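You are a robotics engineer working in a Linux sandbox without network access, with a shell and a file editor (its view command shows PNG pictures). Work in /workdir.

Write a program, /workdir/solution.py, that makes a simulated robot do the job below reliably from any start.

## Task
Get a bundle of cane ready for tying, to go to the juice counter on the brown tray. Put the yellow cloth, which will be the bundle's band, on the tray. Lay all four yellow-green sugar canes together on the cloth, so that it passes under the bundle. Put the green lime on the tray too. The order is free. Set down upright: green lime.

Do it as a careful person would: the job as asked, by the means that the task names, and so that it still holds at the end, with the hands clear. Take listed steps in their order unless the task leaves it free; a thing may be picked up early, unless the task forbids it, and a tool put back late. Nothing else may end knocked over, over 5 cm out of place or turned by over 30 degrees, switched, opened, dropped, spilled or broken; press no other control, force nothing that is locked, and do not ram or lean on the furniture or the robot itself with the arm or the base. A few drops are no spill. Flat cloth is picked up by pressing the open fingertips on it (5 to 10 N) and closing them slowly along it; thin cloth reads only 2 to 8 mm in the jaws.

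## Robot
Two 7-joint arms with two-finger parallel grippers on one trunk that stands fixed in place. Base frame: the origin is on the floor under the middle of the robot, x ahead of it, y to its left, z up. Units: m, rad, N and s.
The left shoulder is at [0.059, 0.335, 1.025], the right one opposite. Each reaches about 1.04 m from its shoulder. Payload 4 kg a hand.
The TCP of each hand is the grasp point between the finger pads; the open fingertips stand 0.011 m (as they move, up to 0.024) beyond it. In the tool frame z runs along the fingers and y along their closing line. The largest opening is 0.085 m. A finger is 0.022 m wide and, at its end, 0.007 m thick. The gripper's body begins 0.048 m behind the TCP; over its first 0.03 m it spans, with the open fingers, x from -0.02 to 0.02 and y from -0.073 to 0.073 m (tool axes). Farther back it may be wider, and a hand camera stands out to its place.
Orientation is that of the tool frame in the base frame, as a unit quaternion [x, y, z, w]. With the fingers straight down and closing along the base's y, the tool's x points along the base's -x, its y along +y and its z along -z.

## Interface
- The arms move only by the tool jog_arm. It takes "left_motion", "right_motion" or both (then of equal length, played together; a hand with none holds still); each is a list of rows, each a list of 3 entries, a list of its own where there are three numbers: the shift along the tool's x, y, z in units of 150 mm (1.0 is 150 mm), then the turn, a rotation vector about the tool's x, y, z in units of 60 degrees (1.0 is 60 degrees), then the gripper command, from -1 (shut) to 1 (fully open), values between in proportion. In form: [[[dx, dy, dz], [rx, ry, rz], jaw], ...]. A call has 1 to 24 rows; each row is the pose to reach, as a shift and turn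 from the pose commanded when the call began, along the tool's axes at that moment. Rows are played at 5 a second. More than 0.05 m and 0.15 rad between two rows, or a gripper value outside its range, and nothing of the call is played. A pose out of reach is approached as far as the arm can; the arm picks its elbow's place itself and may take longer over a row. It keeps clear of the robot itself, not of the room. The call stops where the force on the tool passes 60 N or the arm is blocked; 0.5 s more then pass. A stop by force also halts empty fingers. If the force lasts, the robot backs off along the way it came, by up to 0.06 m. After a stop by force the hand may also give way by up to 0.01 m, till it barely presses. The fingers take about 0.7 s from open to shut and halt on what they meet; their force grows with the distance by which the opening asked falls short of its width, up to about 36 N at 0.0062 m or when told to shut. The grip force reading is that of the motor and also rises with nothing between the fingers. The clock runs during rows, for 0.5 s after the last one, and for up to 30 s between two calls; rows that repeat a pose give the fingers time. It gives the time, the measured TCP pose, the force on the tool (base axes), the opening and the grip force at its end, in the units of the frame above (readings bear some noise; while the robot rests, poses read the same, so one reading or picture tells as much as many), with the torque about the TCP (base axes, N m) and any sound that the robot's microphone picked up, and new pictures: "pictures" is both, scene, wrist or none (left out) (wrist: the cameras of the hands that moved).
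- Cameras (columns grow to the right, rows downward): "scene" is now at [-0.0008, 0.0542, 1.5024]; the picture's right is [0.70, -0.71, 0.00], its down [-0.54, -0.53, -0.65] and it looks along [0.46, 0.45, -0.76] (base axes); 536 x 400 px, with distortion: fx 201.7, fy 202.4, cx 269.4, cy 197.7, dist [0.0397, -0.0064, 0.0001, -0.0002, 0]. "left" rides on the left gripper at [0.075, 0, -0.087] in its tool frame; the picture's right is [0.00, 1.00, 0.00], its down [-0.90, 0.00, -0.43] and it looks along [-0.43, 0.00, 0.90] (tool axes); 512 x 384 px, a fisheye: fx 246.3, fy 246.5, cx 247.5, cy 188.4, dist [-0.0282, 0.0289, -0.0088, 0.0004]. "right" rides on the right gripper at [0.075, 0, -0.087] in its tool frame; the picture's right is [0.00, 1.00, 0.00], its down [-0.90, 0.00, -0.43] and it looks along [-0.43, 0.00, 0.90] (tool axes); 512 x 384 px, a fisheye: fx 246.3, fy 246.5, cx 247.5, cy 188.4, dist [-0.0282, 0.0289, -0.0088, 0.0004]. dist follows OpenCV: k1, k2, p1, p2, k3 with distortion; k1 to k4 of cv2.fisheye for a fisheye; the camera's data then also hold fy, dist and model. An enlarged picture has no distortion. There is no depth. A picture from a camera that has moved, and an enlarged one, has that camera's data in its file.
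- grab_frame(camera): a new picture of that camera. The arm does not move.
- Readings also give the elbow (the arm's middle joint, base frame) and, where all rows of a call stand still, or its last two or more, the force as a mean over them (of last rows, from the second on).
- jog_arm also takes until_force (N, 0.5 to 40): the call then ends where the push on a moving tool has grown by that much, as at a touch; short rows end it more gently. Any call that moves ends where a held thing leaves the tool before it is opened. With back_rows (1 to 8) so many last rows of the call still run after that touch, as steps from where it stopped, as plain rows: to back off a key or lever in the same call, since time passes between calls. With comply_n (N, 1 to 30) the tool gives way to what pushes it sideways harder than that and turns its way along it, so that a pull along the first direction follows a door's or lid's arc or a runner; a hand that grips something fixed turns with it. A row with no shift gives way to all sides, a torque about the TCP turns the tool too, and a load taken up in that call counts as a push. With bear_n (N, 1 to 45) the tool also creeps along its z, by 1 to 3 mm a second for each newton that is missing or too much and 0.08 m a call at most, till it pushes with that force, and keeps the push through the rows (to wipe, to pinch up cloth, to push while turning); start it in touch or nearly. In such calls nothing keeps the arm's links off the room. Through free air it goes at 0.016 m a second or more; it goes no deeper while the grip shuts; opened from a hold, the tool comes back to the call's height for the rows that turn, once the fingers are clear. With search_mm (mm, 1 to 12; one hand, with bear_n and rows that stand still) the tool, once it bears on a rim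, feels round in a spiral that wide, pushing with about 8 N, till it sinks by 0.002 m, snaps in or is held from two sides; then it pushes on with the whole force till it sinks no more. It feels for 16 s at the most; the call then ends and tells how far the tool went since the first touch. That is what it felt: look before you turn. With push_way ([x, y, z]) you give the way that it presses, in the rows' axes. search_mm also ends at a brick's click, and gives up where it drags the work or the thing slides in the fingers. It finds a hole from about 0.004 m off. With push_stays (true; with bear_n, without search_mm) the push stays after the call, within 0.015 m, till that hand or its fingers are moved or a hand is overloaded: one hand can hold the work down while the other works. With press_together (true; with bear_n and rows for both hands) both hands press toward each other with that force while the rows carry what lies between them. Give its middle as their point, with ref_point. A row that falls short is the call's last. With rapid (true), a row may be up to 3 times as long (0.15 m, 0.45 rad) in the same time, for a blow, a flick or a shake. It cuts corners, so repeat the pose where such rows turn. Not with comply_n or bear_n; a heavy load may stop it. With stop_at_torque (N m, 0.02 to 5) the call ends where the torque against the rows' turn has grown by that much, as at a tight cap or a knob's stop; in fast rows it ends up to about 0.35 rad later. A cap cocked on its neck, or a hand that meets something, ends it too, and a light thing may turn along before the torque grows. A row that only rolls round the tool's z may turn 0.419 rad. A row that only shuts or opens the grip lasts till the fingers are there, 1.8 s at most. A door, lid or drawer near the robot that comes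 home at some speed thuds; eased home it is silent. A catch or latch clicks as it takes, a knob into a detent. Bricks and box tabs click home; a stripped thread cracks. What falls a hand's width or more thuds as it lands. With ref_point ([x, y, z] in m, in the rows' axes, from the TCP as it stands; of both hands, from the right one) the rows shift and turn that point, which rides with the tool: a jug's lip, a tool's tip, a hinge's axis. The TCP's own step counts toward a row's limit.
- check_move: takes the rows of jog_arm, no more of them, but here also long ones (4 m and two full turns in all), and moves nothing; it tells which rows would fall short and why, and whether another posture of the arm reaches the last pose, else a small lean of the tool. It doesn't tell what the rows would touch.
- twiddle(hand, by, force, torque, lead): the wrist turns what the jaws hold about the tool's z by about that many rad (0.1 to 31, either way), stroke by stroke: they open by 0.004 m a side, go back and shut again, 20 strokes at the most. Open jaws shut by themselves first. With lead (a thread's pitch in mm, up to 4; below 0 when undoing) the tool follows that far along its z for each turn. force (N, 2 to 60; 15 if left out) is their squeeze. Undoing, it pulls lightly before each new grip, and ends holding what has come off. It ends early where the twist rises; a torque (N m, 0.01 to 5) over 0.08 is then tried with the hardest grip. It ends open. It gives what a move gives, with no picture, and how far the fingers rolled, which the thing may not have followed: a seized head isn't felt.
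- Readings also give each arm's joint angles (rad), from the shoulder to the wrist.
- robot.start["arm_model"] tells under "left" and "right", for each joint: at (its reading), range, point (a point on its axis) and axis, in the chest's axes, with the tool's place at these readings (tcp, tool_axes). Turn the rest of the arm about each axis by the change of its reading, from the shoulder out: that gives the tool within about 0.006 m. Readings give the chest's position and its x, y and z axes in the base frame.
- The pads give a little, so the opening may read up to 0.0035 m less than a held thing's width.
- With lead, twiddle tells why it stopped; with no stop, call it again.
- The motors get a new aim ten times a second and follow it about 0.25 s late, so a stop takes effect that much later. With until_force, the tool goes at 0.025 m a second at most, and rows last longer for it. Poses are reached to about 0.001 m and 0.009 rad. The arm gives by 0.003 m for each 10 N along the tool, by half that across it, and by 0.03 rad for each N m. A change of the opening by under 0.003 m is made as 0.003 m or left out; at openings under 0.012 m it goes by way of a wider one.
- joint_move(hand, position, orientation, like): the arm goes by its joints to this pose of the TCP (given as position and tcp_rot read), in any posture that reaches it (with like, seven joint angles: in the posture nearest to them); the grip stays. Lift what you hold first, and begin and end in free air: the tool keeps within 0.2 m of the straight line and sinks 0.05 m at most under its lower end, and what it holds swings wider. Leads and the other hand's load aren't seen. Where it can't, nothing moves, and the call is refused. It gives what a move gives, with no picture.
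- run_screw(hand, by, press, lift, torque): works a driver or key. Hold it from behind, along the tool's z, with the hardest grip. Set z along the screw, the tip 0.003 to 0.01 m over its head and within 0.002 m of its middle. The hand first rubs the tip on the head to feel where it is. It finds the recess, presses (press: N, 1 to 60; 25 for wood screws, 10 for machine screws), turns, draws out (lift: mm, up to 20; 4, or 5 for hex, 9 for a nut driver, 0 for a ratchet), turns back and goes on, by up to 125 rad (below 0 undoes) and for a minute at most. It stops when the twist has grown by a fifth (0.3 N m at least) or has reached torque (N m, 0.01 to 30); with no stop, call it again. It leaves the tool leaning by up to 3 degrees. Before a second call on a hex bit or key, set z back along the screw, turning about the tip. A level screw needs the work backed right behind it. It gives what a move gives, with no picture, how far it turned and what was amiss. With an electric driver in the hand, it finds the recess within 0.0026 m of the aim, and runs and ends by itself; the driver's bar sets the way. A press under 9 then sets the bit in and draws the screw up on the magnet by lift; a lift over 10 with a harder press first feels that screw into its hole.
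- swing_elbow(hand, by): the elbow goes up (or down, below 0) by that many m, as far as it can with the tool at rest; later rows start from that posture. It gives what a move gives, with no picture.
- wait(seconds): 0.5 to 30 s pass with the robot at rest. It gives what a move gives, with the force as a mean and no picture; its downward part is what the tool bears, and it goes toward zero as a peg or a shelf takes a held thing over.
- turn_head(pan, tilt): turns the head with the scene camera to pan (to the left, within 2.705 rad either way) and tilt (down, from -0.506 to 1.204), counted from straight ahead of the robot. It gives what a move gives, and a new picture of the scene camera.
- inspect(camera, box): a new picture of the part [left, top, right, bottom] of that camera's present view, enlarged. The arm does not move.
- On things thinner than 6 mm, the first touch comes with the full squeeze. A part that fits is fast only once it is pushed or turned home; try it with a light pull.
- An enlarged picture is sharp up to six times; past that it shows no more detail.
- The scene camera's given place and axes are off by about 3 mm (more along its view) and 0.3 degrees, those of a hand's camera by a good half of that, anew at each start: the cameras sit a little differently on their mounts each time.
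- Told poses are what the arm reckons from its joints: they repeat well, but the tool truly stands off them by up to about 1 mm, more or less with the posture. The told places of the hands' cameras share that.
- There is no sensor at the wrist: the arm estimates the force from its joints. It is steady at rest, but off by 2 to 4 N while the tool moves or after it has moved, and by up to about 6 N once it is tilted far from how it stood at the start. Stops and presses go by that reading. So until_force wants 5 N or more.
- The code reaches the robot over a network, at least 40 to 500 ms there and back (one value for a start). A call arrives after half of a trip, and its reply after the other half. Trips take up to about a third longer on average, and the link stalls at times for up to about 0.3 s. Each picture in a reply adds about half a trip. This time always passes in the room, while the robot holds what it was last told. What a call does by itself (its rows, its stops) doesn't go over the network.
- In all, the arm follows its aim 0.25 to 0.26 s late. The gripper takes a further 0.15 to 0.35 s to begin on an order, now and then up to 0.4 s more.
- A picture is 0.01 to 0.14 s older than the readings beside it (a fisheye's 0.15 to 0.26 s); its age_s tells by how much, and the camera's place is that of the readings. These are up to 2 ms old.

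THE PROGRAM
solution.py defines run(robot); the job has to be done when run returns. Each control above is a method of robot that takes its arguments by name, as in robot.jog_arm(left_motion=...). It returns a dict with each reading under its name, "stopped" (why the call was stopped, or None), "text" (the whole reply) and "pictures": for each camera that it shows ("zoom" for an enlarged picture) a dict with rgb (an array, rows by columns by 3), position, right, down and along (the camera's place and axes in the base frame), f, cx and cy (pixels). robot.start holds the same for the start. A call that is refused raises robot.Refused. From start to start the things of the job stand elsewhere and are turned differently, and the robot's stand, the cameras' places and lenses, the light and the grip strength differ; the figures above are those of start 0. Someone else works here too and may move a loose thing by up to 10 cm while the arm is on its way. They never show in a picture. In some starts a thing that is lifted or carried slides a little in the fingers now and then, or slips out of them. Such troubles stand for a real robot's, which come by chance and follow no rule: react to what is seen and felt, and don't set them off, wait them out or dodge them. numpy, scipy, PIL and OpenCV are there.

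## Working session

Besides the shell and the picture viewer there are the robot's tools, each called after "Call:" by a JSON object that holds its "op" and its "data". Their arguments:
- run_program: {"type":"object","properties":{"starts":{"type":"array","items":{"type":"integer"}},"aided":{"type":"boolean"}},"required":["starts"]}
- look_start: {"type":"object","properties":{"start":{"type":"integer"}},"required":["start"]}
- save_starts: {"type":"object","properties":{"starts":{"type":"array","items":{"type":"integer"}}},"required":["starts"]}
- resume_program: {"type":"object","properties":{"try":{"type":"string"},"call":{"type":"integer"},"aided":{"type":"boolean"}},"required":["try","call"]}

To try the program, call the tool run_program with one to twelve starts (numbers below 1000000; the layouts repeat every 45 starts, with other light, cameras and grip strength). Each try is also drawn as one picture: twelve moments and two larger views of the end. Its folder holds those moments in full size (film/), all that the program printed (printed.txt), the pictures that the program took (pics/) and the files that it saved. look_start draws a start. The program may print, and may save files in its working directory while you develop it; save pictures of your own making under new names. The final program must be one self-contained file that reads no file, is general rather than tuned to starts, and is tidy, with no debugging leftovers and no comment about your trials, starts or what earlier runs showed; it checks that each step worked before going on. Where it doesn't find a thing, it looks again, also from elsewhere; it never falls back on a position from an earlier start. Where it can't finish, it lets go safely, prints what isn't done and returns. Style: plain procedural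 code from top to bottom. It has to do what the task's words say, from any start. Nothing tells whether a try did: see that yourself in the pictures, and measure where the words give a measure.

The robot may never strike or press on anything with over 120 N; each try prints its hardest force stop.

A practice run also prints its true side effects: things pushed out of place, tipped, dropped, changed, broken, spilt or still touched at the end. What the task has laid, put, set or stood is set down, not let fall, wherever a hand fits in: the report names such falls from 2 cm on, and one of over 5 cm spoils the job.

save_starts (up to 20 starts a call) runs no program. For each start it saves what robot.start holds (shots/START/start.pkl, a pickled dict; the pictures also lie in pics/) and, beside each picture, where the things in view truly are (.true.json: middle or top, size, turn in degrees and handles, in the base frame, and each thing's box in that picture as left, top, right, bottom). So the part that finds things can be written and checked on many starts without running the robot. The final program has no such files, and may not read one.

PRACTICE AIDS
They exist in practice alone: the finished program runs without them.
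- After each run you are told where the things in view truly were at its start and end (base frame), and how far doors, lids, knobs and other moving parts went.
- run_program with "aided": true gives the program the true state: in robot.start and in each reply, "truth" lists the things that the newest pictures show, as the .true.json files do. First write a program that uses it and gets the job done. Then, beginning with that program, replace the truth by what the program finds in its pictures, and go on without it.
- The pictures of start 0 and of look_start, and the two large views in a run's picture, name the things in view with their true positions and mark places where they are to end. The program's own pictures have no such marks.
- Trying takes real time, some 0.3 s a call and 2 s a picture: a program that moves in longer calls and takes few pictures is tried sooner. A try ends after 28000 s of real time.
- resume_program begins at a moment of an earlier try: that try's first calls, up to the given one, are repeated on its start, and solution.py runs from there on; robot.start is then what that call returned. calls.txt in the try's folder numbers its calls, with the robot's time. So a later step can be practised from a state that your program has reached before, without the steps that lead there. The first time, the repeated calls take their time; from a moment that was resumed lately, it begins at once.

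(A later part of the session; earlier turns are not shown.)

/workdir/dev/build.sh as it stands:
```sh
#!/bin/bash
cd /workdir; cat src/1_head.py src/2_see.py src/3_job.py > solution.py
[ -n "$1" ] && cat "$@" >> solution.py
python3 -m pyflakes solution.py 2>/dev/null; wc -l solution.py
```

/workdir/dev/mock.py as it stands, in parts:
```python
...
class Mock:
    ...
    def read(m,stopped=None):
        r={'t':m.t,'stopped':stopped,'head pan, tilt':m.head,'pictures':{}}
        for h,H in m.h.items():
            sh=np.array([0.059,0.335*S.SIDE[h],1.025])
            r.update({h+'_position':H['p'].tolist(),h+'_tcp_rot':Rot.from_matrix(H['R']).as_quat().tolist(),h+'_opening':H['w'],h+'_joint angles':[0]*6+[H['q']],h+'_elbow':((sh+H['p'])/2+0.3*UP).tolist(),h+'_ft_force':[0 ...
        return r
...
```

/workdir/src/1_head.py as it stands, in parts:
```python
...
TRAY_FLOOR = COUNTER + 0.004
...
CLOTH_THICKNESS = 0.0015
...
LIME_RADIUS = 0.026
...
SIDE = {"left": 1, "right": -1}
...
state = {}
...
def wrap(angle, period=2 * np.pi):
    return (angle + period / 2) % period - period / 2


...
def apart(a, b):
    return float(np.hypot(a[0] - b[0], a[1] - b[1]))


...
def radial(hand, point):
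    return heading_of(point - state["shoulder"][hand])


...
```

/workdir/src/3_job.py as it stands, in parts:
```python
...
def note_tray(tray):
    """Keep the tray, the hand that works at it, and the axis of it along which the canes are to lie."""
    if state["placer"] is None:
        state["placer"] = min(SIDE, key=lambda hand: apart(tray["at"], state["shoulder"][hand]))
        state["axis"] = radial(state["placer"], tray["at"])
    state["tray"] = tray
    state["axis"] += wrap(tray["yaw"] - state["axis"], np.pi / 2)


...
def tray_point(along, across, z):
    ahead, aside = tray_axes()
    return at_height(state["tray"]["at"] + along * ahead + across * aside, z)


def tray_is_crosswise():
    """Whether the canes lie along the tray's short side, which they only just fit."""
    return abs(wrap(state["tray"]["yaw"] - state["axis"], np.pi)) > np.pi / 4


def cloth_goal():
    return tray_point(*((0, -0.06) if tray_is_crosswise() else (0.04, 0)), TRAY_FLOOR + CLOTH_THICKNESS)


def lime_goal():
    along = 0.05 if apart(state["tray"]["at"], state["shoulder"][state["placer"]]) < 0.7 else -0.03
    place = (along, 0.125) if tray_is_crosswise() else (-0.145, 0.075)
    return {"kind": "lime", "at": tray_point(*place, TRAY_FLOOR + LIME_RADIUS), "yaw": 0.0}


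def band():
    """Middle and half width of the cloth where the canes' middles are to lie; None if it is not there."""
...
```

```bash
cd /workdir; python3 - <<'EOF'
s=open('src/3_job.py').read()
def rep(a,b):
    global s
    assert s.count(a)==1,(s.count(a),a); s=s.replace(a,b)
rep('''        state["axis"] = radial(state["placer"], tray["at"])
''','''        state["axis"] = radial(state["placer"], tray["at"])
        state["lime end"] = 1 if apart(tray["at"], state["shoulder"][state["placer"]]) < 0.7 else -1
''')
rep('''    return tray_point(*((0, -0.06) if tray_is_crosswise() else (0.04, 0)), TRAY_FLOOR + CLOTH_THICKNESS)
''','''    along, across = (0, -0.06) if tray_is_crosswise() else (-0.04, 0)
    return tray_point(along * state["lime end"], across, TRAY_FLOOR + CLOTH_THICKNESS)
''')
rep('''    along = 0.05 if apart(state["tray"]["at"], state["shoulder"][state["placer"]]) < 0.7 else -0.03
    place = (along, 0.125) if tray_is_crosswise() else (-0.145, 0.075)
    return {"kind": "lime", "at": tray_point(*place, TRAY_FLOOR + LIME_RADIUS), "yaw": 0.0}
''','''    along, across = (0.04, 0.125) if tray_is_crosswise() else (0.143, 0.075)
    return {"kind": "lime", "at": tray_point(along * state["lime end"], across, TRAY_FLOOR + LIME_RADIUS), "yaw": 0.0}
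''')
open('src/3_job.py','w').write(s)
EOF
cat > dev/debug.py <<'EOF'


# ---- development logger
_run = run
def _f(t):
    return None if t is None else "(%.3f %.3f %.0f|%.2f %.2f)" % (t["at"][0], t["at"][1], np.degrees(wrap(t["yaw"], np.pi)), t.get("shown", 0), t.get("missing", 0))
def _log(*a):
    with open("log.txt", "a") as f: print(*a, file=f)
class _Spy:
    def __init__(s, robot): s.r = robot; s.start = robot.start; s.Refused = robot.Refused; s.n = 0
    def __getattr__(s, name):
        def call(**kw):
            import inspect
            r = getattr(s.r, name)(**kw); s.n += 1
            who = "<".join(f.function for f in inspect.stack(0)[1:4] if f.function != "move")
            hs = [h for h in SIDE if h + "_motion" in kw]
            _log(s.n, r.get("t"), who, *["%s p=%s w=%.4f F=%s q=%s" % (h[0], np.round(r[h + "_position"], 3).tolist(), r[h + "_opening"], r[h + "_ft_force"], np.round(r[h + "_joint angles"], 1).tolist()) for h in hs], (r.get("stopped") or "")[11:100].replace("the force on the tool changed by as much as was asked; the commanded", "TOUCH"))
            return r
        return call
def _wrap(name, after):
    f = globals()[name]
    def g(*a, **k):
        r = f(*a, **k); _log("   #", name, after(a, r)); return r
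    globals()[name] = g
def _all(a, r):
    c = state["cloth"]
    return "T %s C %s area %s L %s K %s band %s cast %s" % (_f(state["tray"]), _f(c), c and round(c["area"], 2), _f(state["lime"]), " ".join(_f(k) for k in state["canes"]), state["tray"] and band() and np.round([*band()[0][:2], band()[1]], 3), {k[0]: np.round(v, 2).tolist() for k, v in state["cast"].items()})
_wrap("look_at_tray", _all); _wrap("note_unknown", _all)
_wrap("found_again", lambda a, r: _f(r))
_wrap("plan_carry", lambda a, r: "%s h=%.2f t=%.2f %s bottle %s" % (r[0], r[1], r[2], _f(r[3]), _f(state["bottle"])))
_wrap("moved_with_tray", lambda a, r: _f(r))
def run(robot):
    _run(_Spy(robot))
EOF
dev/build.sh; (timeout 570 python3 dev/mock.py 0.03 0.4 1 0 1 2 3 4 5 6 7 8 9 10 11 > /tmp/m1.txt 2>&1 & timeout 570 python3 dev/mock.py 0.02 0.5 2 14 15 16 17 18 19 20 22 25 27 28 29 > /tmp/m2.txt 2>&1; wait); grep -hv "^done\|thing left" /tmp/m1.txt /tmp/m2.txt | cut -c1-200
```

```text
1075 solution.py
0 OK  t=253 calls=118 pics=55 span 0.32 0.71 q7 2.4 bottle 0.072 ['slip cloth', 'moved tray', 'moved lime', 'slip lime', 'moved cane', 'slip cane', 'slip cane', 'slip cane'] 23s
the fingers did not get round the cane; looking again
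the fingers did not get round the cane; looking again
the fingers did not get round the cane; looking again
the fingers did not get round the cane; looking again
the fingers did not get round the cane; looking again
the fingers did not get round the cane; looking again
the fingers did not get round the cane; looking again
the fingers did not get round the cane; looking again
the fingers did not get round the cane; looking again
the fingers did not get round the cane; looking again
the fingers did not get round the cane; looking again
the fingers did not get round the cane; looking again
the fingers did not get round the cane; looking again
not done: the canes together on the cloth
1 FAIL t=330 calls=159 pics=91 span 0.42 0.72 q7 2.5 bottle 0.113 ['moved tray', 'moved cane', 'slip lime', 'slip cane', 'moved cane', 'slip cane'] 32s
2 OK  t=290 calls=127 pics=56 span 0.46 0.73 q7 2.7 bottle 0.054 ['slip cloth', 'slip cloth', 'slip lime', 'moved cane', 'slip cane', 'slip cane', 'slip cane'] 23s
no cane is to be seen; looking again
no cane is to be seen; looking again
no cane is to be seen; looking again
no cane is to be seen; looking again
no cane is to be seen; looking again
no cane is to be seen; looking again
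no cane is to be seen; looking again
no cane is to be seen; looking again
no cane is to be seen; looking again
no cane is to be seen; looking again
no cane is to be seen; looking again
not done: the canes together on the cloth
3 OK  t=653 calls=289 pics=152 span 0.50 0.72 q7 2.5 bottle 0.060 ['moved cane', 'slip cane', 'slip cane', 'slip cane', 'slip cane', 'slip cane', 'slip cane'] 80s
the fingers did not get round the cane; looking again
the fingers did not get round the cane; looking again
the fingers did not get round the cane; looking again
the fingers did not get round the cane; looking again
the fingers did not get round the cane; looking again
the fingers did not get round the cane; looking again
the fingers did not get round the cane; looking again
the fingers did not get round the cane; looking again
the fingers did not get round the cane; looking again
the fingers did not get round the cane; looking again
the fingers did not get round the cane; looking again
not done: the canes together on the cloth
4 FAIL t=363 calls=197 pics=102 span 0.40 0.71 q7 2.5 bottle 0.047 ['moved tray', 'moved cane', 'slip cane', 'slip cane', 'slip cane', 'slip cane', 'slip cane', 'slip cane'] 37s
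the cloth has been moved; looking again
the cloth has been moved; looking again
the cloth has been moved; looking again
the cloth has been moved; looking again
the cloth has been moved; looking again
the cloth has been moved; looking again
the cloth has been moved; looking again
the cloth has been moved; looking again
the cloth has been moved; looking again
the cloth has been moved; looking again
the cloth has been moved; looking again
not done: the cloth on the tray, the canes together on the cloth
5 FAIL t=136 calls=64 pics=50 span 0.53 0.72 q7 2.3 bottle 0.039 ['slip cloth', 'moved tray', 'moved lime', 'slip lime', 'slip lime'] 11s
the fingers did not get round the cane; looking again
6 OK  t=287 calls=131 pics=58 span 0.50 0.72 q7 2.5 bottle 0.072 ['moved tray', 'slip lime', 'slip cane', 'slip cane', 'moved cane'] 23s
no cane is to be seen; looking again
no cane is to be seen; looking again
no cane is to be seen; looking again
no cane is to be seen; looking again
no cane is to be seen; looking again
no cane is to be seen; looking again
no cane is to be seen; looking again
no cane is to be seen; looking again
7 OK  t=559 calls=252 pics=132 span 0.46 0.72 q7 2.5 bottle 0.087 ['moved lime', 'moved cane', 'moved cane', 'slip cane', 'slip cane', 'slip cane', 'slip cane', 'slip cane'] 70s
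the cloth has been moved; looking again
the cloth has been moved; looking again
the cloth has been moved; looking again
8 OK  t=290 calls=135 pics=63 span 0.45 0.73 q7 2.4 bottle 0.077 ['moved lime', 'moved cane', 'moved cane', 'moved cane', 'slip cane', 'slip cane', 'moved cane'] 30s
9 OK  t=276 calls=129 pics=57 span 0.46 0.71 q7 2.5 bottle 0.118 ['moved cane', 'moved cane', 'slip cane', 'slip cane', 'slip cane', 'slip cane'] 25s
10 OK  t=317 calls=145 pics=63 span 0.42 0.72 q7 2.4 bottle 0.115 ['slip cloth', 'slip lime', 'slip lime', 'moved cane', 'moved cane'] 28s
11 OK  t=262 calls=119 pics=52 span 0.46 0.72 q7 2.5 bottle 0.057 ['moved tray', 'slip cane', 'slip cane', 'slip cane', 'slip cane'] 22s
the lime is not where it was; looking again
the fingers did not get round the cane; looking again
the fingers did not get round the cane; looking again
14 OK  t=281 calls=120 pics=55 span 0.39 0.73 q7 2.4 bottle 0.042 ['moved cloth', 'moved lime', 'slip lime', 'moved cane', 'moved cane', 'slip lime', 'moved cane'] 21s
15 OK  t=266 calls=122 pics=54 span 0.41 0.72 q7 2.4 bottle 0.014 ['moved cane', 'moved cane', 'slip cane', 'moved cane', 'slip cane'] 23s
16 OK  t=305 calls=139 pics=62 span 0.40 0.73 q7 2.5 bottle 0.027 ['moved tray', 'moved lime', 'slip cane', 'slip cane'] 24s
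17 OK  t=232 calls=108 pics=48 span 0.46 0.72 q7 2.5 bottle 0.015 ['moved tray', 'moved lime', 'moved cane', 'moved cane', 'slip cane', 'moved cane', 'slip cane'] 22s
no cane is to be seen; looking again
no cane is to be seen; looking again
no cane is to be seen; looking again
no cane is to be seen; looking again
no cane is to be seen; looking again
no cane is to be seen; looking again
no cane is to be seen; looking again
no cane is to be seen; looking again
no cane is to be seen; looking again
no cane is to be seen; looking again
no cane is to be seen; looking again
no cane is to be seen; looking again
not done: the canes together on the cloth
18 OK  t=671 calls=298 pics=158 span 0.47 0.72 q7 2.6 bottle 0.104 ['slip cloth', 'moved cane', 'moved cane', 'slip cane', 'moved cane', 'slip cane', 'slip cane'] 84s
19 OK  t=261 calls=121 pics=54 span 0.45 0.72 q7 2.5 bottle 0.061 ['slip lime', 'moved cane', 'moved cane', 'slip cane', 'slip cane', 'slip cane'] 23s
the fingers did not get round the cane; looking again
20 OK  t=327 calls=148 pics=66 span 0.46 0.72 q7 2.6 bottle 0.025 ['slip cloth', 'slip cane', 'moved cane'] 25s
22 OK  t=273 calls=123 pics=52 span 0.44 0.72 q7 2.8 bottle 0.085 ['moved lime', 'moved cane', 'moved cane', 'moved cane'] 20s
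not done: the cloth on the tray, the canes together on the cloth
25 FAIL t=471 calls=229 pics=100 span 0.49 0.73 q7 2.4 bottle 0.046 ['moved tray', 'slip cloth', 'slip cloth', 'slip lime', 'slip lime', 'moved cane', 'slip cane', 'slip cane'] 29s
no cane is to be seen; looking again
no cane is to be seen; looking again
no cane is to be seen; looking again
no cane is to be seen; looking again
no cane is to be seen; looking again
no cane is to be seen; looking again
no cane is to be seen; looking again
no cane is to be seen; looking again
no cane is to be seen; looking again
no cane is to be seen; looking again
no cane is to be seen; looking again
no cane is to be seen; looking again
no cane is to be seen; looking again
no cane is to be seen; looking again
not done: the canes together on the cloth
27 OK  t=735 calls=320 pics=172 span 0.47 0.72 q7 2.5 bottle 0.070 ['moved tray', 'moved lime', 'moved cane', 'moved cane', 'slip cane', 'slip cane'] 97s
28 OK  t=249 calls=111 pics=47 span 0.37 0.71 q7 2.3 bottle 0.131 ['moved tray', 'slip lime', 'slip cane', 'slip cane'] 20s
the lime is not where it was; looking again
29 OK  t=285 calls=129 pics=58 span 0.44 0.72 q7 2.5 bottle 0.027 ['slip cloth', 'moved lime', 'slip lime', 'moved cane', 'moved cane', 'slip cane'] 23s
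```

```bash
cd /workdir; dev/build.sh dev/debug.py
```

```text
1108 solution.py
```

Call:
{"op": "run_program", "data": {"starts": [0,2,4,20]}}

```text
start 0: the program ran to its end; ended at 502 s after 199 calls; force stops 1, the hardest at 60 N; side effects: sugar cane was let fall 3 cm into its place; picture: runs/009_start0/film.png
truly, at the start (base frame, m): yellow wiping cloth middle [0.459, 0.456, 0.901], its own corners [[0.3, 0.459, 0.901], [0.45, 0.301, 0.902], [0.61, 0.452, 0.901], [0.46, 0.61, 0.902]], 100% lying open; tray1 top [0.226, 0.707, 0.904], turned -135.0 degrees; sugar cane middle [0.643, 0.417, 0.914], turned -45.0 degrees; sugar cane middle [0.689, 0.371, 0.914], turned -45.0 degrees; sugar cane middle [0.735, 0.325, 0.914], turned -45.0 degrees; sugar cane middle [0.778, 0.283, 0.914], turned -45.0 degrees; green lime middle [0.82, 0.568, 0.926], turned 142.0 degrees; serving tray middle [0.226, 0.707, 0.909], turned -135.0 degrees; kitchen scale tare button middle [0.427, 0.802, 0.919], slid to -0.0 (shut 0.0, open 0.002); spray bottle middle [0.668, 0.739, 1.035], turned -45.0 degrees
truly, at the end (base frame, m): yellow wiping cloth middle [0.282, 0.689, 0.906], its own corners [[0.261, 0.8, 0.908], [0.139, 0.693, 0.906], [0.3, 0.545, 0.905], [0.311, 0.628, 0.904]], 78% lying open; tray1 top [0.226, 0.707, 0.904], turned -135.0 degrees; sugar cane middle [0.268, 0.682, 0.92], turned -45.0 degrees; sugar cane middle [0.314, 0.634, 0.92], turned 134.0 degrees; sugar cane middle [0.289, 0.66, 0.92], turned -44.0 degrees; sugar cane middle [0.304, 0.65, 0.942], turned -45.0 degrees; green lime middle [0.167, 0.826, 0.93], turned -157.0 degrees; serving tray middle [0.226, 0.707, 0.909], turned -135.0 degrees; kitchen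 scale tare button middle [0.427, 0.802, 0.919], slid to -0.0 (shut 0.0, open 0.002); kitchen scale middle [0.449, 0.902, 0.909], turned -45.0 degrees; salad spinner crank middle [0.231, 1.105, 0.938], turned to 0.0 degrees (shut 0.0, open 360.0); washed lettuce middle [-0.095, 0.937, 0.93], turned -64.0 degrees; side plate middle [-0.095, 0.937, 0.91], turned 72.0 degrees; vegetable bench top drawer middle [0.223, 0.718, 0.717], slid to 0.0 (shut 0.0, open 0.432); spray bottle trigger middle [0.642, 0.765, 1.125], turned to -0.0 degrees (shut 0.0, open 20.0)
truly, parts that move: kitchen scale tare button slides from 0 (shut) to 2 (open) mm: -0 at the start, -0 to -0 on the way, -0 at the end; salad spinner crank turns from 0 (shut) to 360 (open) degrees: 0 at the start, 0 to 0 on the way, 0 at the end; vegetable bench top drawer slides from 0 (shut) to 432 (open) mm: 0 at the start, 0 to 0 on the way, 0 at the end; salad spinner lid turns from 0 (shut) to 85 (open) degrees: -0 at the start, -0 to -0 on the way, -0 at the end; salad spinner basket turns from 0 (shut) to 360 (open) degrees: 0 at the start, 0 to 0 on the way, 0 at the end; sanitiser dispenser button slides from 0 (shut) to 4 (open) mm: -0 at the start, -0 to -0 on the way, -0 at the end; spray bottle trigger turns from 0 (shut) to 20 (open) degrees: -0 at the start, -0 to -0 on the way, -0 at the end
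stopped in row 15 (left hand): the force on the tool passed its limit at 60 N (the readings are from after the stop); the commanded pose is now the measured one; looking again
the left hand fell short; looking again
the cane is not rightly in the jaws; looking again
the left hand fell short; looking again
the fingers did not get round the cane; looking again
the fingers did not get round the cane; looking again
the left hand fell short; looking again
the left hand fell short; looking again
the left hand fell short; looking again
no cane is to be seen; looking again
no cane is to be seen; looking again
no cane is to be seen; looking again
no cane is to be seen; looking again
no cane is to be seen; looking again
no cane is to be seen; looking again
no cane is to be seen; looking again
not done: the canes together on the cloth

start 2: the program ran to its end; ended at 213 s after 87 calls; force stops 8, the hardest at 69 N; side effects: none; picture: runs/009_start2/film.png
truly, at the start (base frame, m): yellow wiping cloth middle [0.598, -0.176, 0.901], its own corners [[0.6, -0.017, 0.901], [0.442, -0.167, 0.902], [0.593, -0.327, 0.901], [0.751, -0.177, 0.902]], 100% lying open; tray1 top [0.873, 0.134, 0.904], turned 47.0 degrees; sugar cane middle [0.559, -0.361, 0.914], turned -135.0 degrees; sugar cane middle [0.513, -0.407, 0.914], turned -135.0 degrees; sugar cane middle [0.467, -0.453, 0.914], turned -135.0 degrees; sugar cane middle [0.424, -0.495, 0.914], turned -135.0 degrees; green lime middle [0.805, -0.544, 0.926], turned 12.0 degrees; sanitiser dispenser button middle [0.713, -0.572, 1.345], slid to -0.0 (shut 0.0, open 0.004)
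truly, at the end (base frame, m): yellow wiping cloth middle [0.898, 0.116, 0.906], its own corners [[0.999, 0.088, 0.905], [0.861, 0.242, 0.905], [0.776, 0.087, 0.905], [0.866, 0.033, 0.905]], 63% lying open; tray1 top [0.873, 0.134, 0.904], turned 47.0 degrees; sugar cane middle [0.935, 0.143, 0.92], turned -130.0 degrees; sugar cane middle [0.917, 0.121, 0.92], turned -130.0 degrees; sugar cane middle [0.895, 0.098, 0.921], turned -131.0 degrees; sugar cane middle [0.878, 0.075, 0.921], turned -131.0 degrees; green lime middle [0.805, -0.544, 0.926], turned 12.0 degrees; sanitiser dispenser button middle [0.713, -0.572, 1.345], slid to -0.0 (shut 0.0, open 0.004)
truly, parts that move: sanitiser dispenser button slides from 0 (shut) to 4 (open) mm: -0 at the start, -0 to -0 on the way, -0 at the end; kitchen scale tare button slides from 0 (shut) to 2 (open) mm: -0 at the start, -0 to -0 on the way, -0 at the end; vegetable bench top drawer slides from 0 (shut) to 432 (open) mm: 0 at the start, 0 to 0 on the way, 0 at the end; spray bottle trigger turns from 0 (shut) to 20 (open) degrees: -0 at the start, -0 to -0 on the way, -0 at the end; salad spinner crank turns from 0 (shut) to 360 (open) degrees: 0 at the start, 0 to 0 on the way, 0 at the end; salad spinner basket turns from 0 (shut) to 360 (open) degrees: 0 at the start, 0 to 0 on the way, 0 at the end
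stopped in row 9 (right hand): the force on the tool passed its limit at 65 N (the readings are from after the stop); the commanded pose is now the measured one; looking again
stopped in row 8 (right hand): the force on the tool passed its limit at 60 N (the readings are from after the stop); the commanded pose is now the measured one; looking again
stopped in row 8 (right hand): the force on the tool passed its limit at 60 N (the readings are from after the stop); the commanded pose is now the measured one; looking again
stopped in row 8 (right hand): the force on the tool passed its limit at 60 N (the readings are from after the stop); the commanded pose is now the measured one; looking again
stopped in row 8 (right hand): the force on the tool passed its limit at 60 N (the readings are from after the stop); the commanded pose is now the measured one; looking again
stopped in row 8 (right hand): the force on the tool passed its limit at 60 N (the readings are from after the stop); the commanded pose is now the measured one; looking again
stopped in row 8 (right hand): the force on the tool passed its limit at 62 N (the readings are from after the stop); the commanded pose is now the measured one; looking again
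stopped in row 9 (right hand): the force on the tool passed its limit at 69 N (the readings are from after the stop); the commanded pose is now the measured one; looking again
not done: the lime on the tray

start 4: the program ran to its end; ended at 285 s after 122 calls; force stops 0; side effects: none; picture: runs/009_start4/film.png
truly, at the start (base frame, m): yellow wiping cloth middle [0.647, -0.002, 0.901], its own corners [[0.536, 0.112, 0.901], [0.531, -0.106, 0.902], [0.751, -0.112, 0.901], [0.756, 0.106, 0.902]], 100% lying open; tray1 top [0.623, 0.347, 0.904], turned -90.0 degrees; sugar cane middle [0.75, -0.16, 0.914], turned -90.0 degrees; sugar cane middle [0.75, -0.225, 0.914], turned -90.0 degrees; sugar cane middle [0.75, -0.29, 0.914], turned -90.0 degrees; sugar cane middle [0.75, -0.35, 0.914], turned -90.0 degrees; green lime middle [0.898, 0.088, 0.926], turned -49.0 degrees
truly, at the end (base frame, m): yellow wiping cloth middle [0.62, 0.335, 0.906], its own corners [[0.705, 0.431, 0.905], [0.5, 0.392, 0.905], [0.568, 0.218, 0.905], [0.606, 0.275, 0.905]], 67% lying open; tray1 top [0.623, 0.347, 0.904], turned -90.0 degrees; sugar cane middle [0.584, 0.372, 0.921], turned -89.0 degrees; sugar cane middle [0.583, 0.342, 0.92], turned -89.0 degrees; sugar cane middle [0.584, 0.314, 0.92], turned -89.0 degrees; sugar cane middle [0.585, 0.285, 0.92], turned -89.0 degrees; green lime middle [0.77, 0.425, 0.93], turned -24.0 degrees; washed lettuce middle [0.595, 0.73, 0.93], turned -109.0 degrees; side plate middle [0.595, 0.73, 0.91], turned 27.0 degrees; serving tray middle [0.623, 0.347, 0.909], turned -90.0 degrees
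truly, parts that move: kitchen scale tare button slides from 0 (shut) to 2 (open) mm: -0 at the start, -0 to -0 on the way, -0 at the end; vegetable bench top drawer slides from 0 (shut) to 432 (open) mm: 0 at the start, 0 to 0 on the way, 0 at the end; spray bottle trigger turns from 0 (shut) to 20 (open) degrees: -0 at the start, -0 to -0 on the way, -0 at the end; salad spinner crank turns from 0 (shut) to 360 (open) degrees: 0 at the start, 0 to 0 on the way, 0 at the end; vegetable bench middle drawer slides from 0 (shut) to 432 (open) mm: 0 at the start, 0 to 0 on the way, 0 at the end; sanitiser dispenser button slides from 0 (shut) to 4 (open) mm: -0 at the start, -0 to -0 on the way, -0 at the end; salad spinner basket turns from 0 (shut) to 360 (open) degrees: 0 at the start, 0 to 0 on the way, 0 at the end
the cloth has been moved; looking again
the cloth has been moved; looking again
done

start 20: the program ran to its end; ended at 225 s after 76 calls; force stops 0; side effects: none; picture: runs/009_start20/film.png
truly, at the start (base frame, m): yellow wiping cloth middle [0.647, 0.048, 0.901], its own corners [[0.536, 0.162, 0.901], [0.531, -0.056, 0.902], [0.751, -0.062, 0.901], [0.756, 0.156, 0.902]], 100% lying open; tray1 top [0.634, 0.407, 0.904], turned -4.0 degrees; sugar cane middle [0.75, -0.11, 0.914], turned -90.0 degrees; sugar cane middle [0.75, -0.175, 0.914], turned -90.0 degrees; sugar cane middle [0.75, -0.24, 0.914], turned -90.0 degrees; sugar cane middle [0.75, -0.3, 0.914], turned -90.0 degrees; green lime middle [0.974, -0.028, 0.926], turned -66.0 degrees; serving tray middle [0.634, 0.407, 0.909], turned -4.0 degrees
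truly, at the end (base frame, m): yellow wiping cloth middle [0.613, 0.358, 0.907], its own corners [[0.731, 0.455, 0.906], [0.516, 0.462, 0.906], [0.527, 0.243, 0.905], [0.602, 0.282, 0.905]], 77% lying open; tray1 top [0.634, 0.407, 0.904], turned -4.0 degrees; sugar cane middle [0.726, -0.009, 0.914], turned -94.0 degrees; sugar cane middle [0.75, -0.175, 0.914], turned -90.0 degrees; sugar cane middle [0.75, -0.24, 0.914], turned -90.0 degrees; sugar cane middle [0.75, -0.3, 0.914], turned -90.0 degrees; green lime middle [0.688, 0.532, 0.93], turned -38.0 degrees; side plate middle [0.595, 0.78, 0.91], turned 27.0 degrees; serving tray middle [0.634, 0.407, 0.909], turned -4.0 degrees
truly, parts that move: kitchen scale tare button slides from 0 (shut) to 2 (open) mm: -0 at the start, -0 to -0 on the way, -0 at the end; vegetable bench top drawer slides from 0 (shut) to 432 (open) mm: 0 at the start, 0 to 0 on the way, 0 at the end; spray bottle trigger turns from 0 (shut) to 20 (open) degrees: -0 at the start, -0 to -0 on the way, -0 at the end; salad spinner crank turns from 0 (shut) to 360 (open) degrees: 0 at the start, 0 to 0 on the way, 0 at the end; vegetable bench middle drawer slides from 0 (shut) to 432 (open) mm: 0 at the start, 0 to 0 on the way, 0 at the end; sanitiser dispenser button slides from 0 (shut) to 4 (open) mm: -0 at the start, -0 to -0 on the way, -0 at the end; salad spinner basket turns from 0 (shut) to 360 (open) degrees: 0 at the start, 0 to 0 on the way, 0 at the end; salad spinner lid turns from 0 (shut) to 85 (open) degrees: -0 at the start, -0 to -0 on the way, -0 at the end
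the pinch caught no cloth; looking again
the left hand fell short; looking again
the left hand fell short; looking again
the left hand fell short; looking again
the left hand fell short; looking again
the left hand fell short; looking again
the left hand fell short; looking again
the left hand fell short; looking again
the left hand fell short; looking again
the left hand fell short; looking again
the left hand fell short; looking again
the left hand fell short; looking again
the left hand fell short; looking again
the left hand fell short; looking again
the left hand fell short; looking again
the left hand fell short; looking again
not done: the canes together on the cloth
```

```bash
cd /workdir; sed -n 1,200p runs/009_start2/log.txt | cut -c1-210 | sed -n 1,36p
```

```text
1 5.2 search<look_at_tray l p=[0.554, 0.432, 1.12] w=0.0853 F=[0.3, 1.7, -0.1] q=[0.2, 0.3, 0.6, 1.4, -0.4, 1.3, 0.8] r p=[0.44, -0.659, 1.12] w=0.0853 F=[1.4, 1.9, 0.4] q=[-0.7, 0.3, 0.2, 1.4, -0.2, 1.3, 0.6] 
2 6.3 search<look_at_tray<g 
   # note_unknown T (0.876 0.131 -43|1.00 0.00) C (0.602 -0.175 43|0.99 0.01) area 1.01 L (0.808 -0.543 0|0.92 0.08) K (0.517 -0.406 -45|1.00 0.00) (0.563 -0.360 -45|1.00 0.00) (0.429 -0.495 -45|0.99 0.01) (0.4
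3 10.1 look_at_tray<g l p=[0.801, 0.201, 1.122] w=0.0853 F=[1.5, 1.8, -0.3] q=[0.1, 0.8, 0.4, 0.5, -0.7, 1.4, 0.8] 
   # look_at_tray T (0.879 0.129 -43|0.92 0.00) C (0.602 -0.175 43|0.99 0.01) area 1.01 L (0.808 -0.543 0|0.92 0.08) K (0.517 -0.406 -45|1.00 0.00) (0.563 -0.360 -45|1.00 0.00) (0.429 -0.495 -45|0.99 0.01) (0.4
4 13.4 look<draw_cloth l p=[0.56, -0.135, 1.09] w=0.0853 F=[1.1, 1.1, 0.1] q=[1.0, 0.6, 0.5, 1.0, -0.4, 1.2, 0.2] 
   # found_again (0.601 -0.180 43|0.97 0.02)
5 15.7 look<draw_cloth l p=[0.587, -0.067, 0.99] w=0.0295 F=[-0.2, 0.4, 0.0] q=[0.9, 0.9, 0.7, 0.8, -0.4, 1.5, -0.5] 
   # found_again (0.599 -0.177 43|0.83 0.02)
6 17.1 press_on<draw_cloth l p=[0.597, -0.067, 0.94] w=0.0295 F=[0.4, 1.7, -0.3] q=[0.9, 0.9, 0.7, 0.9, -0.5, 1.4, -0.4] 
7 18.8 lower<press_on l p=[0.597, -0.068, 0.926] w=0.0295 F=[0.5, 0.9, 0.8] q=[0.9, 0.9, 0.7, 0.9, -0.5, 1.3, -0.4] row 5 (left hand): TOUCH p
8 25.3 draw_cloth<place_cloth l p=[0.598, -0.067, 0.926] w=0.0015 F=[0.1, 0.9, 7.8] q=[0.9, 0.9, 0.7, 0.9, -0.5, 1.3, -0.4] 
9 30.7 draw_cloth<place_cloth l p=[0.956, 0.176, 0.932] w=0.0015 F=[1.1, 2.3, 1.8] q=[0.2, 1.2, 0.3, 0.5, -0.6, 0.7, 0.9] 
10 31.6 draw_cloth<place_cloth l p=[0.956, 0.176, 0.932] w=0.0015 F=[0.8, 2.4, 1.0] q=[0.2, 1.2, 0.3, 0.5, -0.6, 0.7, 0.9] 
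11 33.0 set_jaws<draw_cloth<place_cloth l p=[0.957, 0.175, 0.935] w=0.0400 F=[0.8, 2.4, 4.1] q=[0.2, 1.2, 0.3, 0.5, -0.6, 0.7, 0.9] 
12 35.4 look_at_tray<g l p=[0.805, 0.2, 1.119] w=0.0853 F=[0.8, 1.5, -0.5] q=[0.1, 0.8, 0.3, 0.5, -0.6, 1.4, 0.8] 
   # look_at_tray T (0.877 0.130 -43|0.63 0.00) C (0.848 0.133 48|0.73 0.25) area 0.74 L (0.808 -0.543 0|0.92 0.08) K (0.517 -0.406 -45|1.00 0.00) (0.563 -0.360 -45|1.00 0.00) (0.429 -0.495 -45|0.99 0.01) (0.47
13 37.7 press_on<slide l p=[0.841, 0.134, 0.934] w=0.0853 F=[1.5, 1.5, -0.2] q=[0.5, 0.9, 0.5, 1.0, -0.6, 0.7, 0.4] 
14 39.4 lower<press_on l p=[0.842, 0.134, 0.92] w=0.0853 F=[0.5, 1.5, 1.0] q=[0.5, 0.9, 0.5, 1.1, -0.6, 0.6, 0.4] row 5 (left hand): TOUCH p
15 41.9 slide<place_cloth l p=[0.9, 0.104, 0.92] w=0.0853 F=[0.3, 2.3, 2.9] q=[0.4, 1.1, 0.5, 0.6, -0.6, 0.9, 0.2] 
16 44.3 look_at_tray<g l p=[0.802, 0.201, 1.12] w=0.0853 F=[0.5, 0.7, -1.8] q=[0.1, 0.8, 0.3, 0.5, -0.7, 1.4, 0.8] 
   # look_at_tray T (0.878 0.129 -43|0.64 0.00) C (0.936 0.087 68|0.72 0.28) area 0.73 L (0.808 -0.543 0|0.92 0.08) K (0.517 -0.406 -45|1.00 0.00) (0.563 -0.360 -45|1.00 0.00) (0.429 -0.495 -45|0.99 0.01) (0.47
17 47.0 press_on<slide l p=[0.928, 0.087, 0.935] w=0.0853 F=[0.8, 1.6, 0.6] q=[0.5, 1.2, 0.8, 0.6, -0.7, 0.8, -0.0] 
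18 48.9 lower<press_on l p=[0.929, 0.086, 0.921] w=0.0853 F=[0.4, 1.4, 0.7] q=[0.5, 1.2, 0.7, 0.6, -0.7, 0.7, -0.0] row 6 (left hand): TOUCH p
19 51.4 slide<place_cloth l p=[0.911, 0.102, 0.921] w=0.0853 F=[3.5, 1.0, 9.2] q=[0.3, 1.1, 0.4, 0.8, -0.8, 0.7, 0.7] 
20 53.8 look_at_tray<g l p=[0.804, 0.199, 1.114] w=0.0853 F=[1.6, 2.2, -0.5] q=[0.1, 0.8, 0.3, 0.5, -0.7, 1.4, 0.8] 
   # look_at_tray T (0.877 0.131 -43|0.63 0.00) C (0.912 0.104 52|0.73 0.27) area 0.74 L (0.808 -0.543 0|0.92 0.08) K (0.517 -0.406 -45|1.00 0.00) (0.563 -0.360 -45|1.00 0.00) (0.429 -0.495 -45|0.99 0.01) (0.47
   # plan_carry right h=-0.27 t=0.75 (0.865 -0.168 0|0.00 0.00) bottle None
21 56.4 look<bring r p=[0.661, -0.58, 1.083] w=0.0853 F=[-1.8, 0.6, 2.3] q=[-0.5, 0.4, 0.0, 1.5, -0.3, 0.6, 0.4] row 9 (right hand): the force on the tool passed its limit at 65 N (the readings are from
22 58.5 look_at_tray<g l p=[0.802, 0.2, 1.121] w=0.0853 F=[2.8, 1.8, -0.6] q=[0.1, 0.8, 0.3, 0.5, -0.7, 1.4, 0.8] r p=[0.439, -0.654, 1.125] w=0.0853 F=[1.2, 1.5, 0.6] q=[-0.7, 0.3, 0.2, 1.4, -0.2, 1.3, 0.6] 
   # look_at_tray T (0.879 0.130 -43|0.63 0.00) C (0.911 0.104 51|0.73 0.27) area 0.73 L (0.808 -0.543 0|0.92 0.08) K (0.517 -0.406 -45|1.00 0.00) (0.563 -0.360 -45|1.00 0.00) (0.429 -0.495 -45|0.99 0.01) (0.47
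   # plan_carry right h=-0.27 t=0.75 (0.866 -0.168 0|0.00 0.00) bottle None
23 61.1 look<bring r p=[0.651, -0.576, 1.087] w=0.0853 F=[-0.3, 1.0, 2.9] q=[-0.5, 0.4, -0.0, 1.5, -0.3, 0.6, 0.4] row 8 (right hand): the force on the tool passed its limit at 60 N (the readings are from
24 63.2 look_at_tray<g l p=[0.804, 0.199, 1.121] w=0.0853 F=[1.6, 1.4, -0.3] q=[0.1, 0.8, 0.3, 0.5, -0.7, 1.4, 0.8] r p=[0.44, -0.655, 1.124] w=0.0853 F=[1.9, 1.9, 1.6] q=[-0.7, 0.3, 0.1, 1.4, -0.2, 1.3, 0.6] 
   # look_at_tray T (0.878 0.130 -43|0.63 0.00) C (0.912 0.104 51|0.74 0.26) area 0.74 L (0.808 -0.543 0|0.92 0.08) K (0.517 -0.406 -45|1.00 0.00) (0.563 -0.360 -45|1.00 0.00) (0.429 -0.495 -45|0.99 0.01) (0.47
   # plan_carry right h=-0.27 t=0.75 (0.866 -0.168 0|0.00 0.00) bottle None
```

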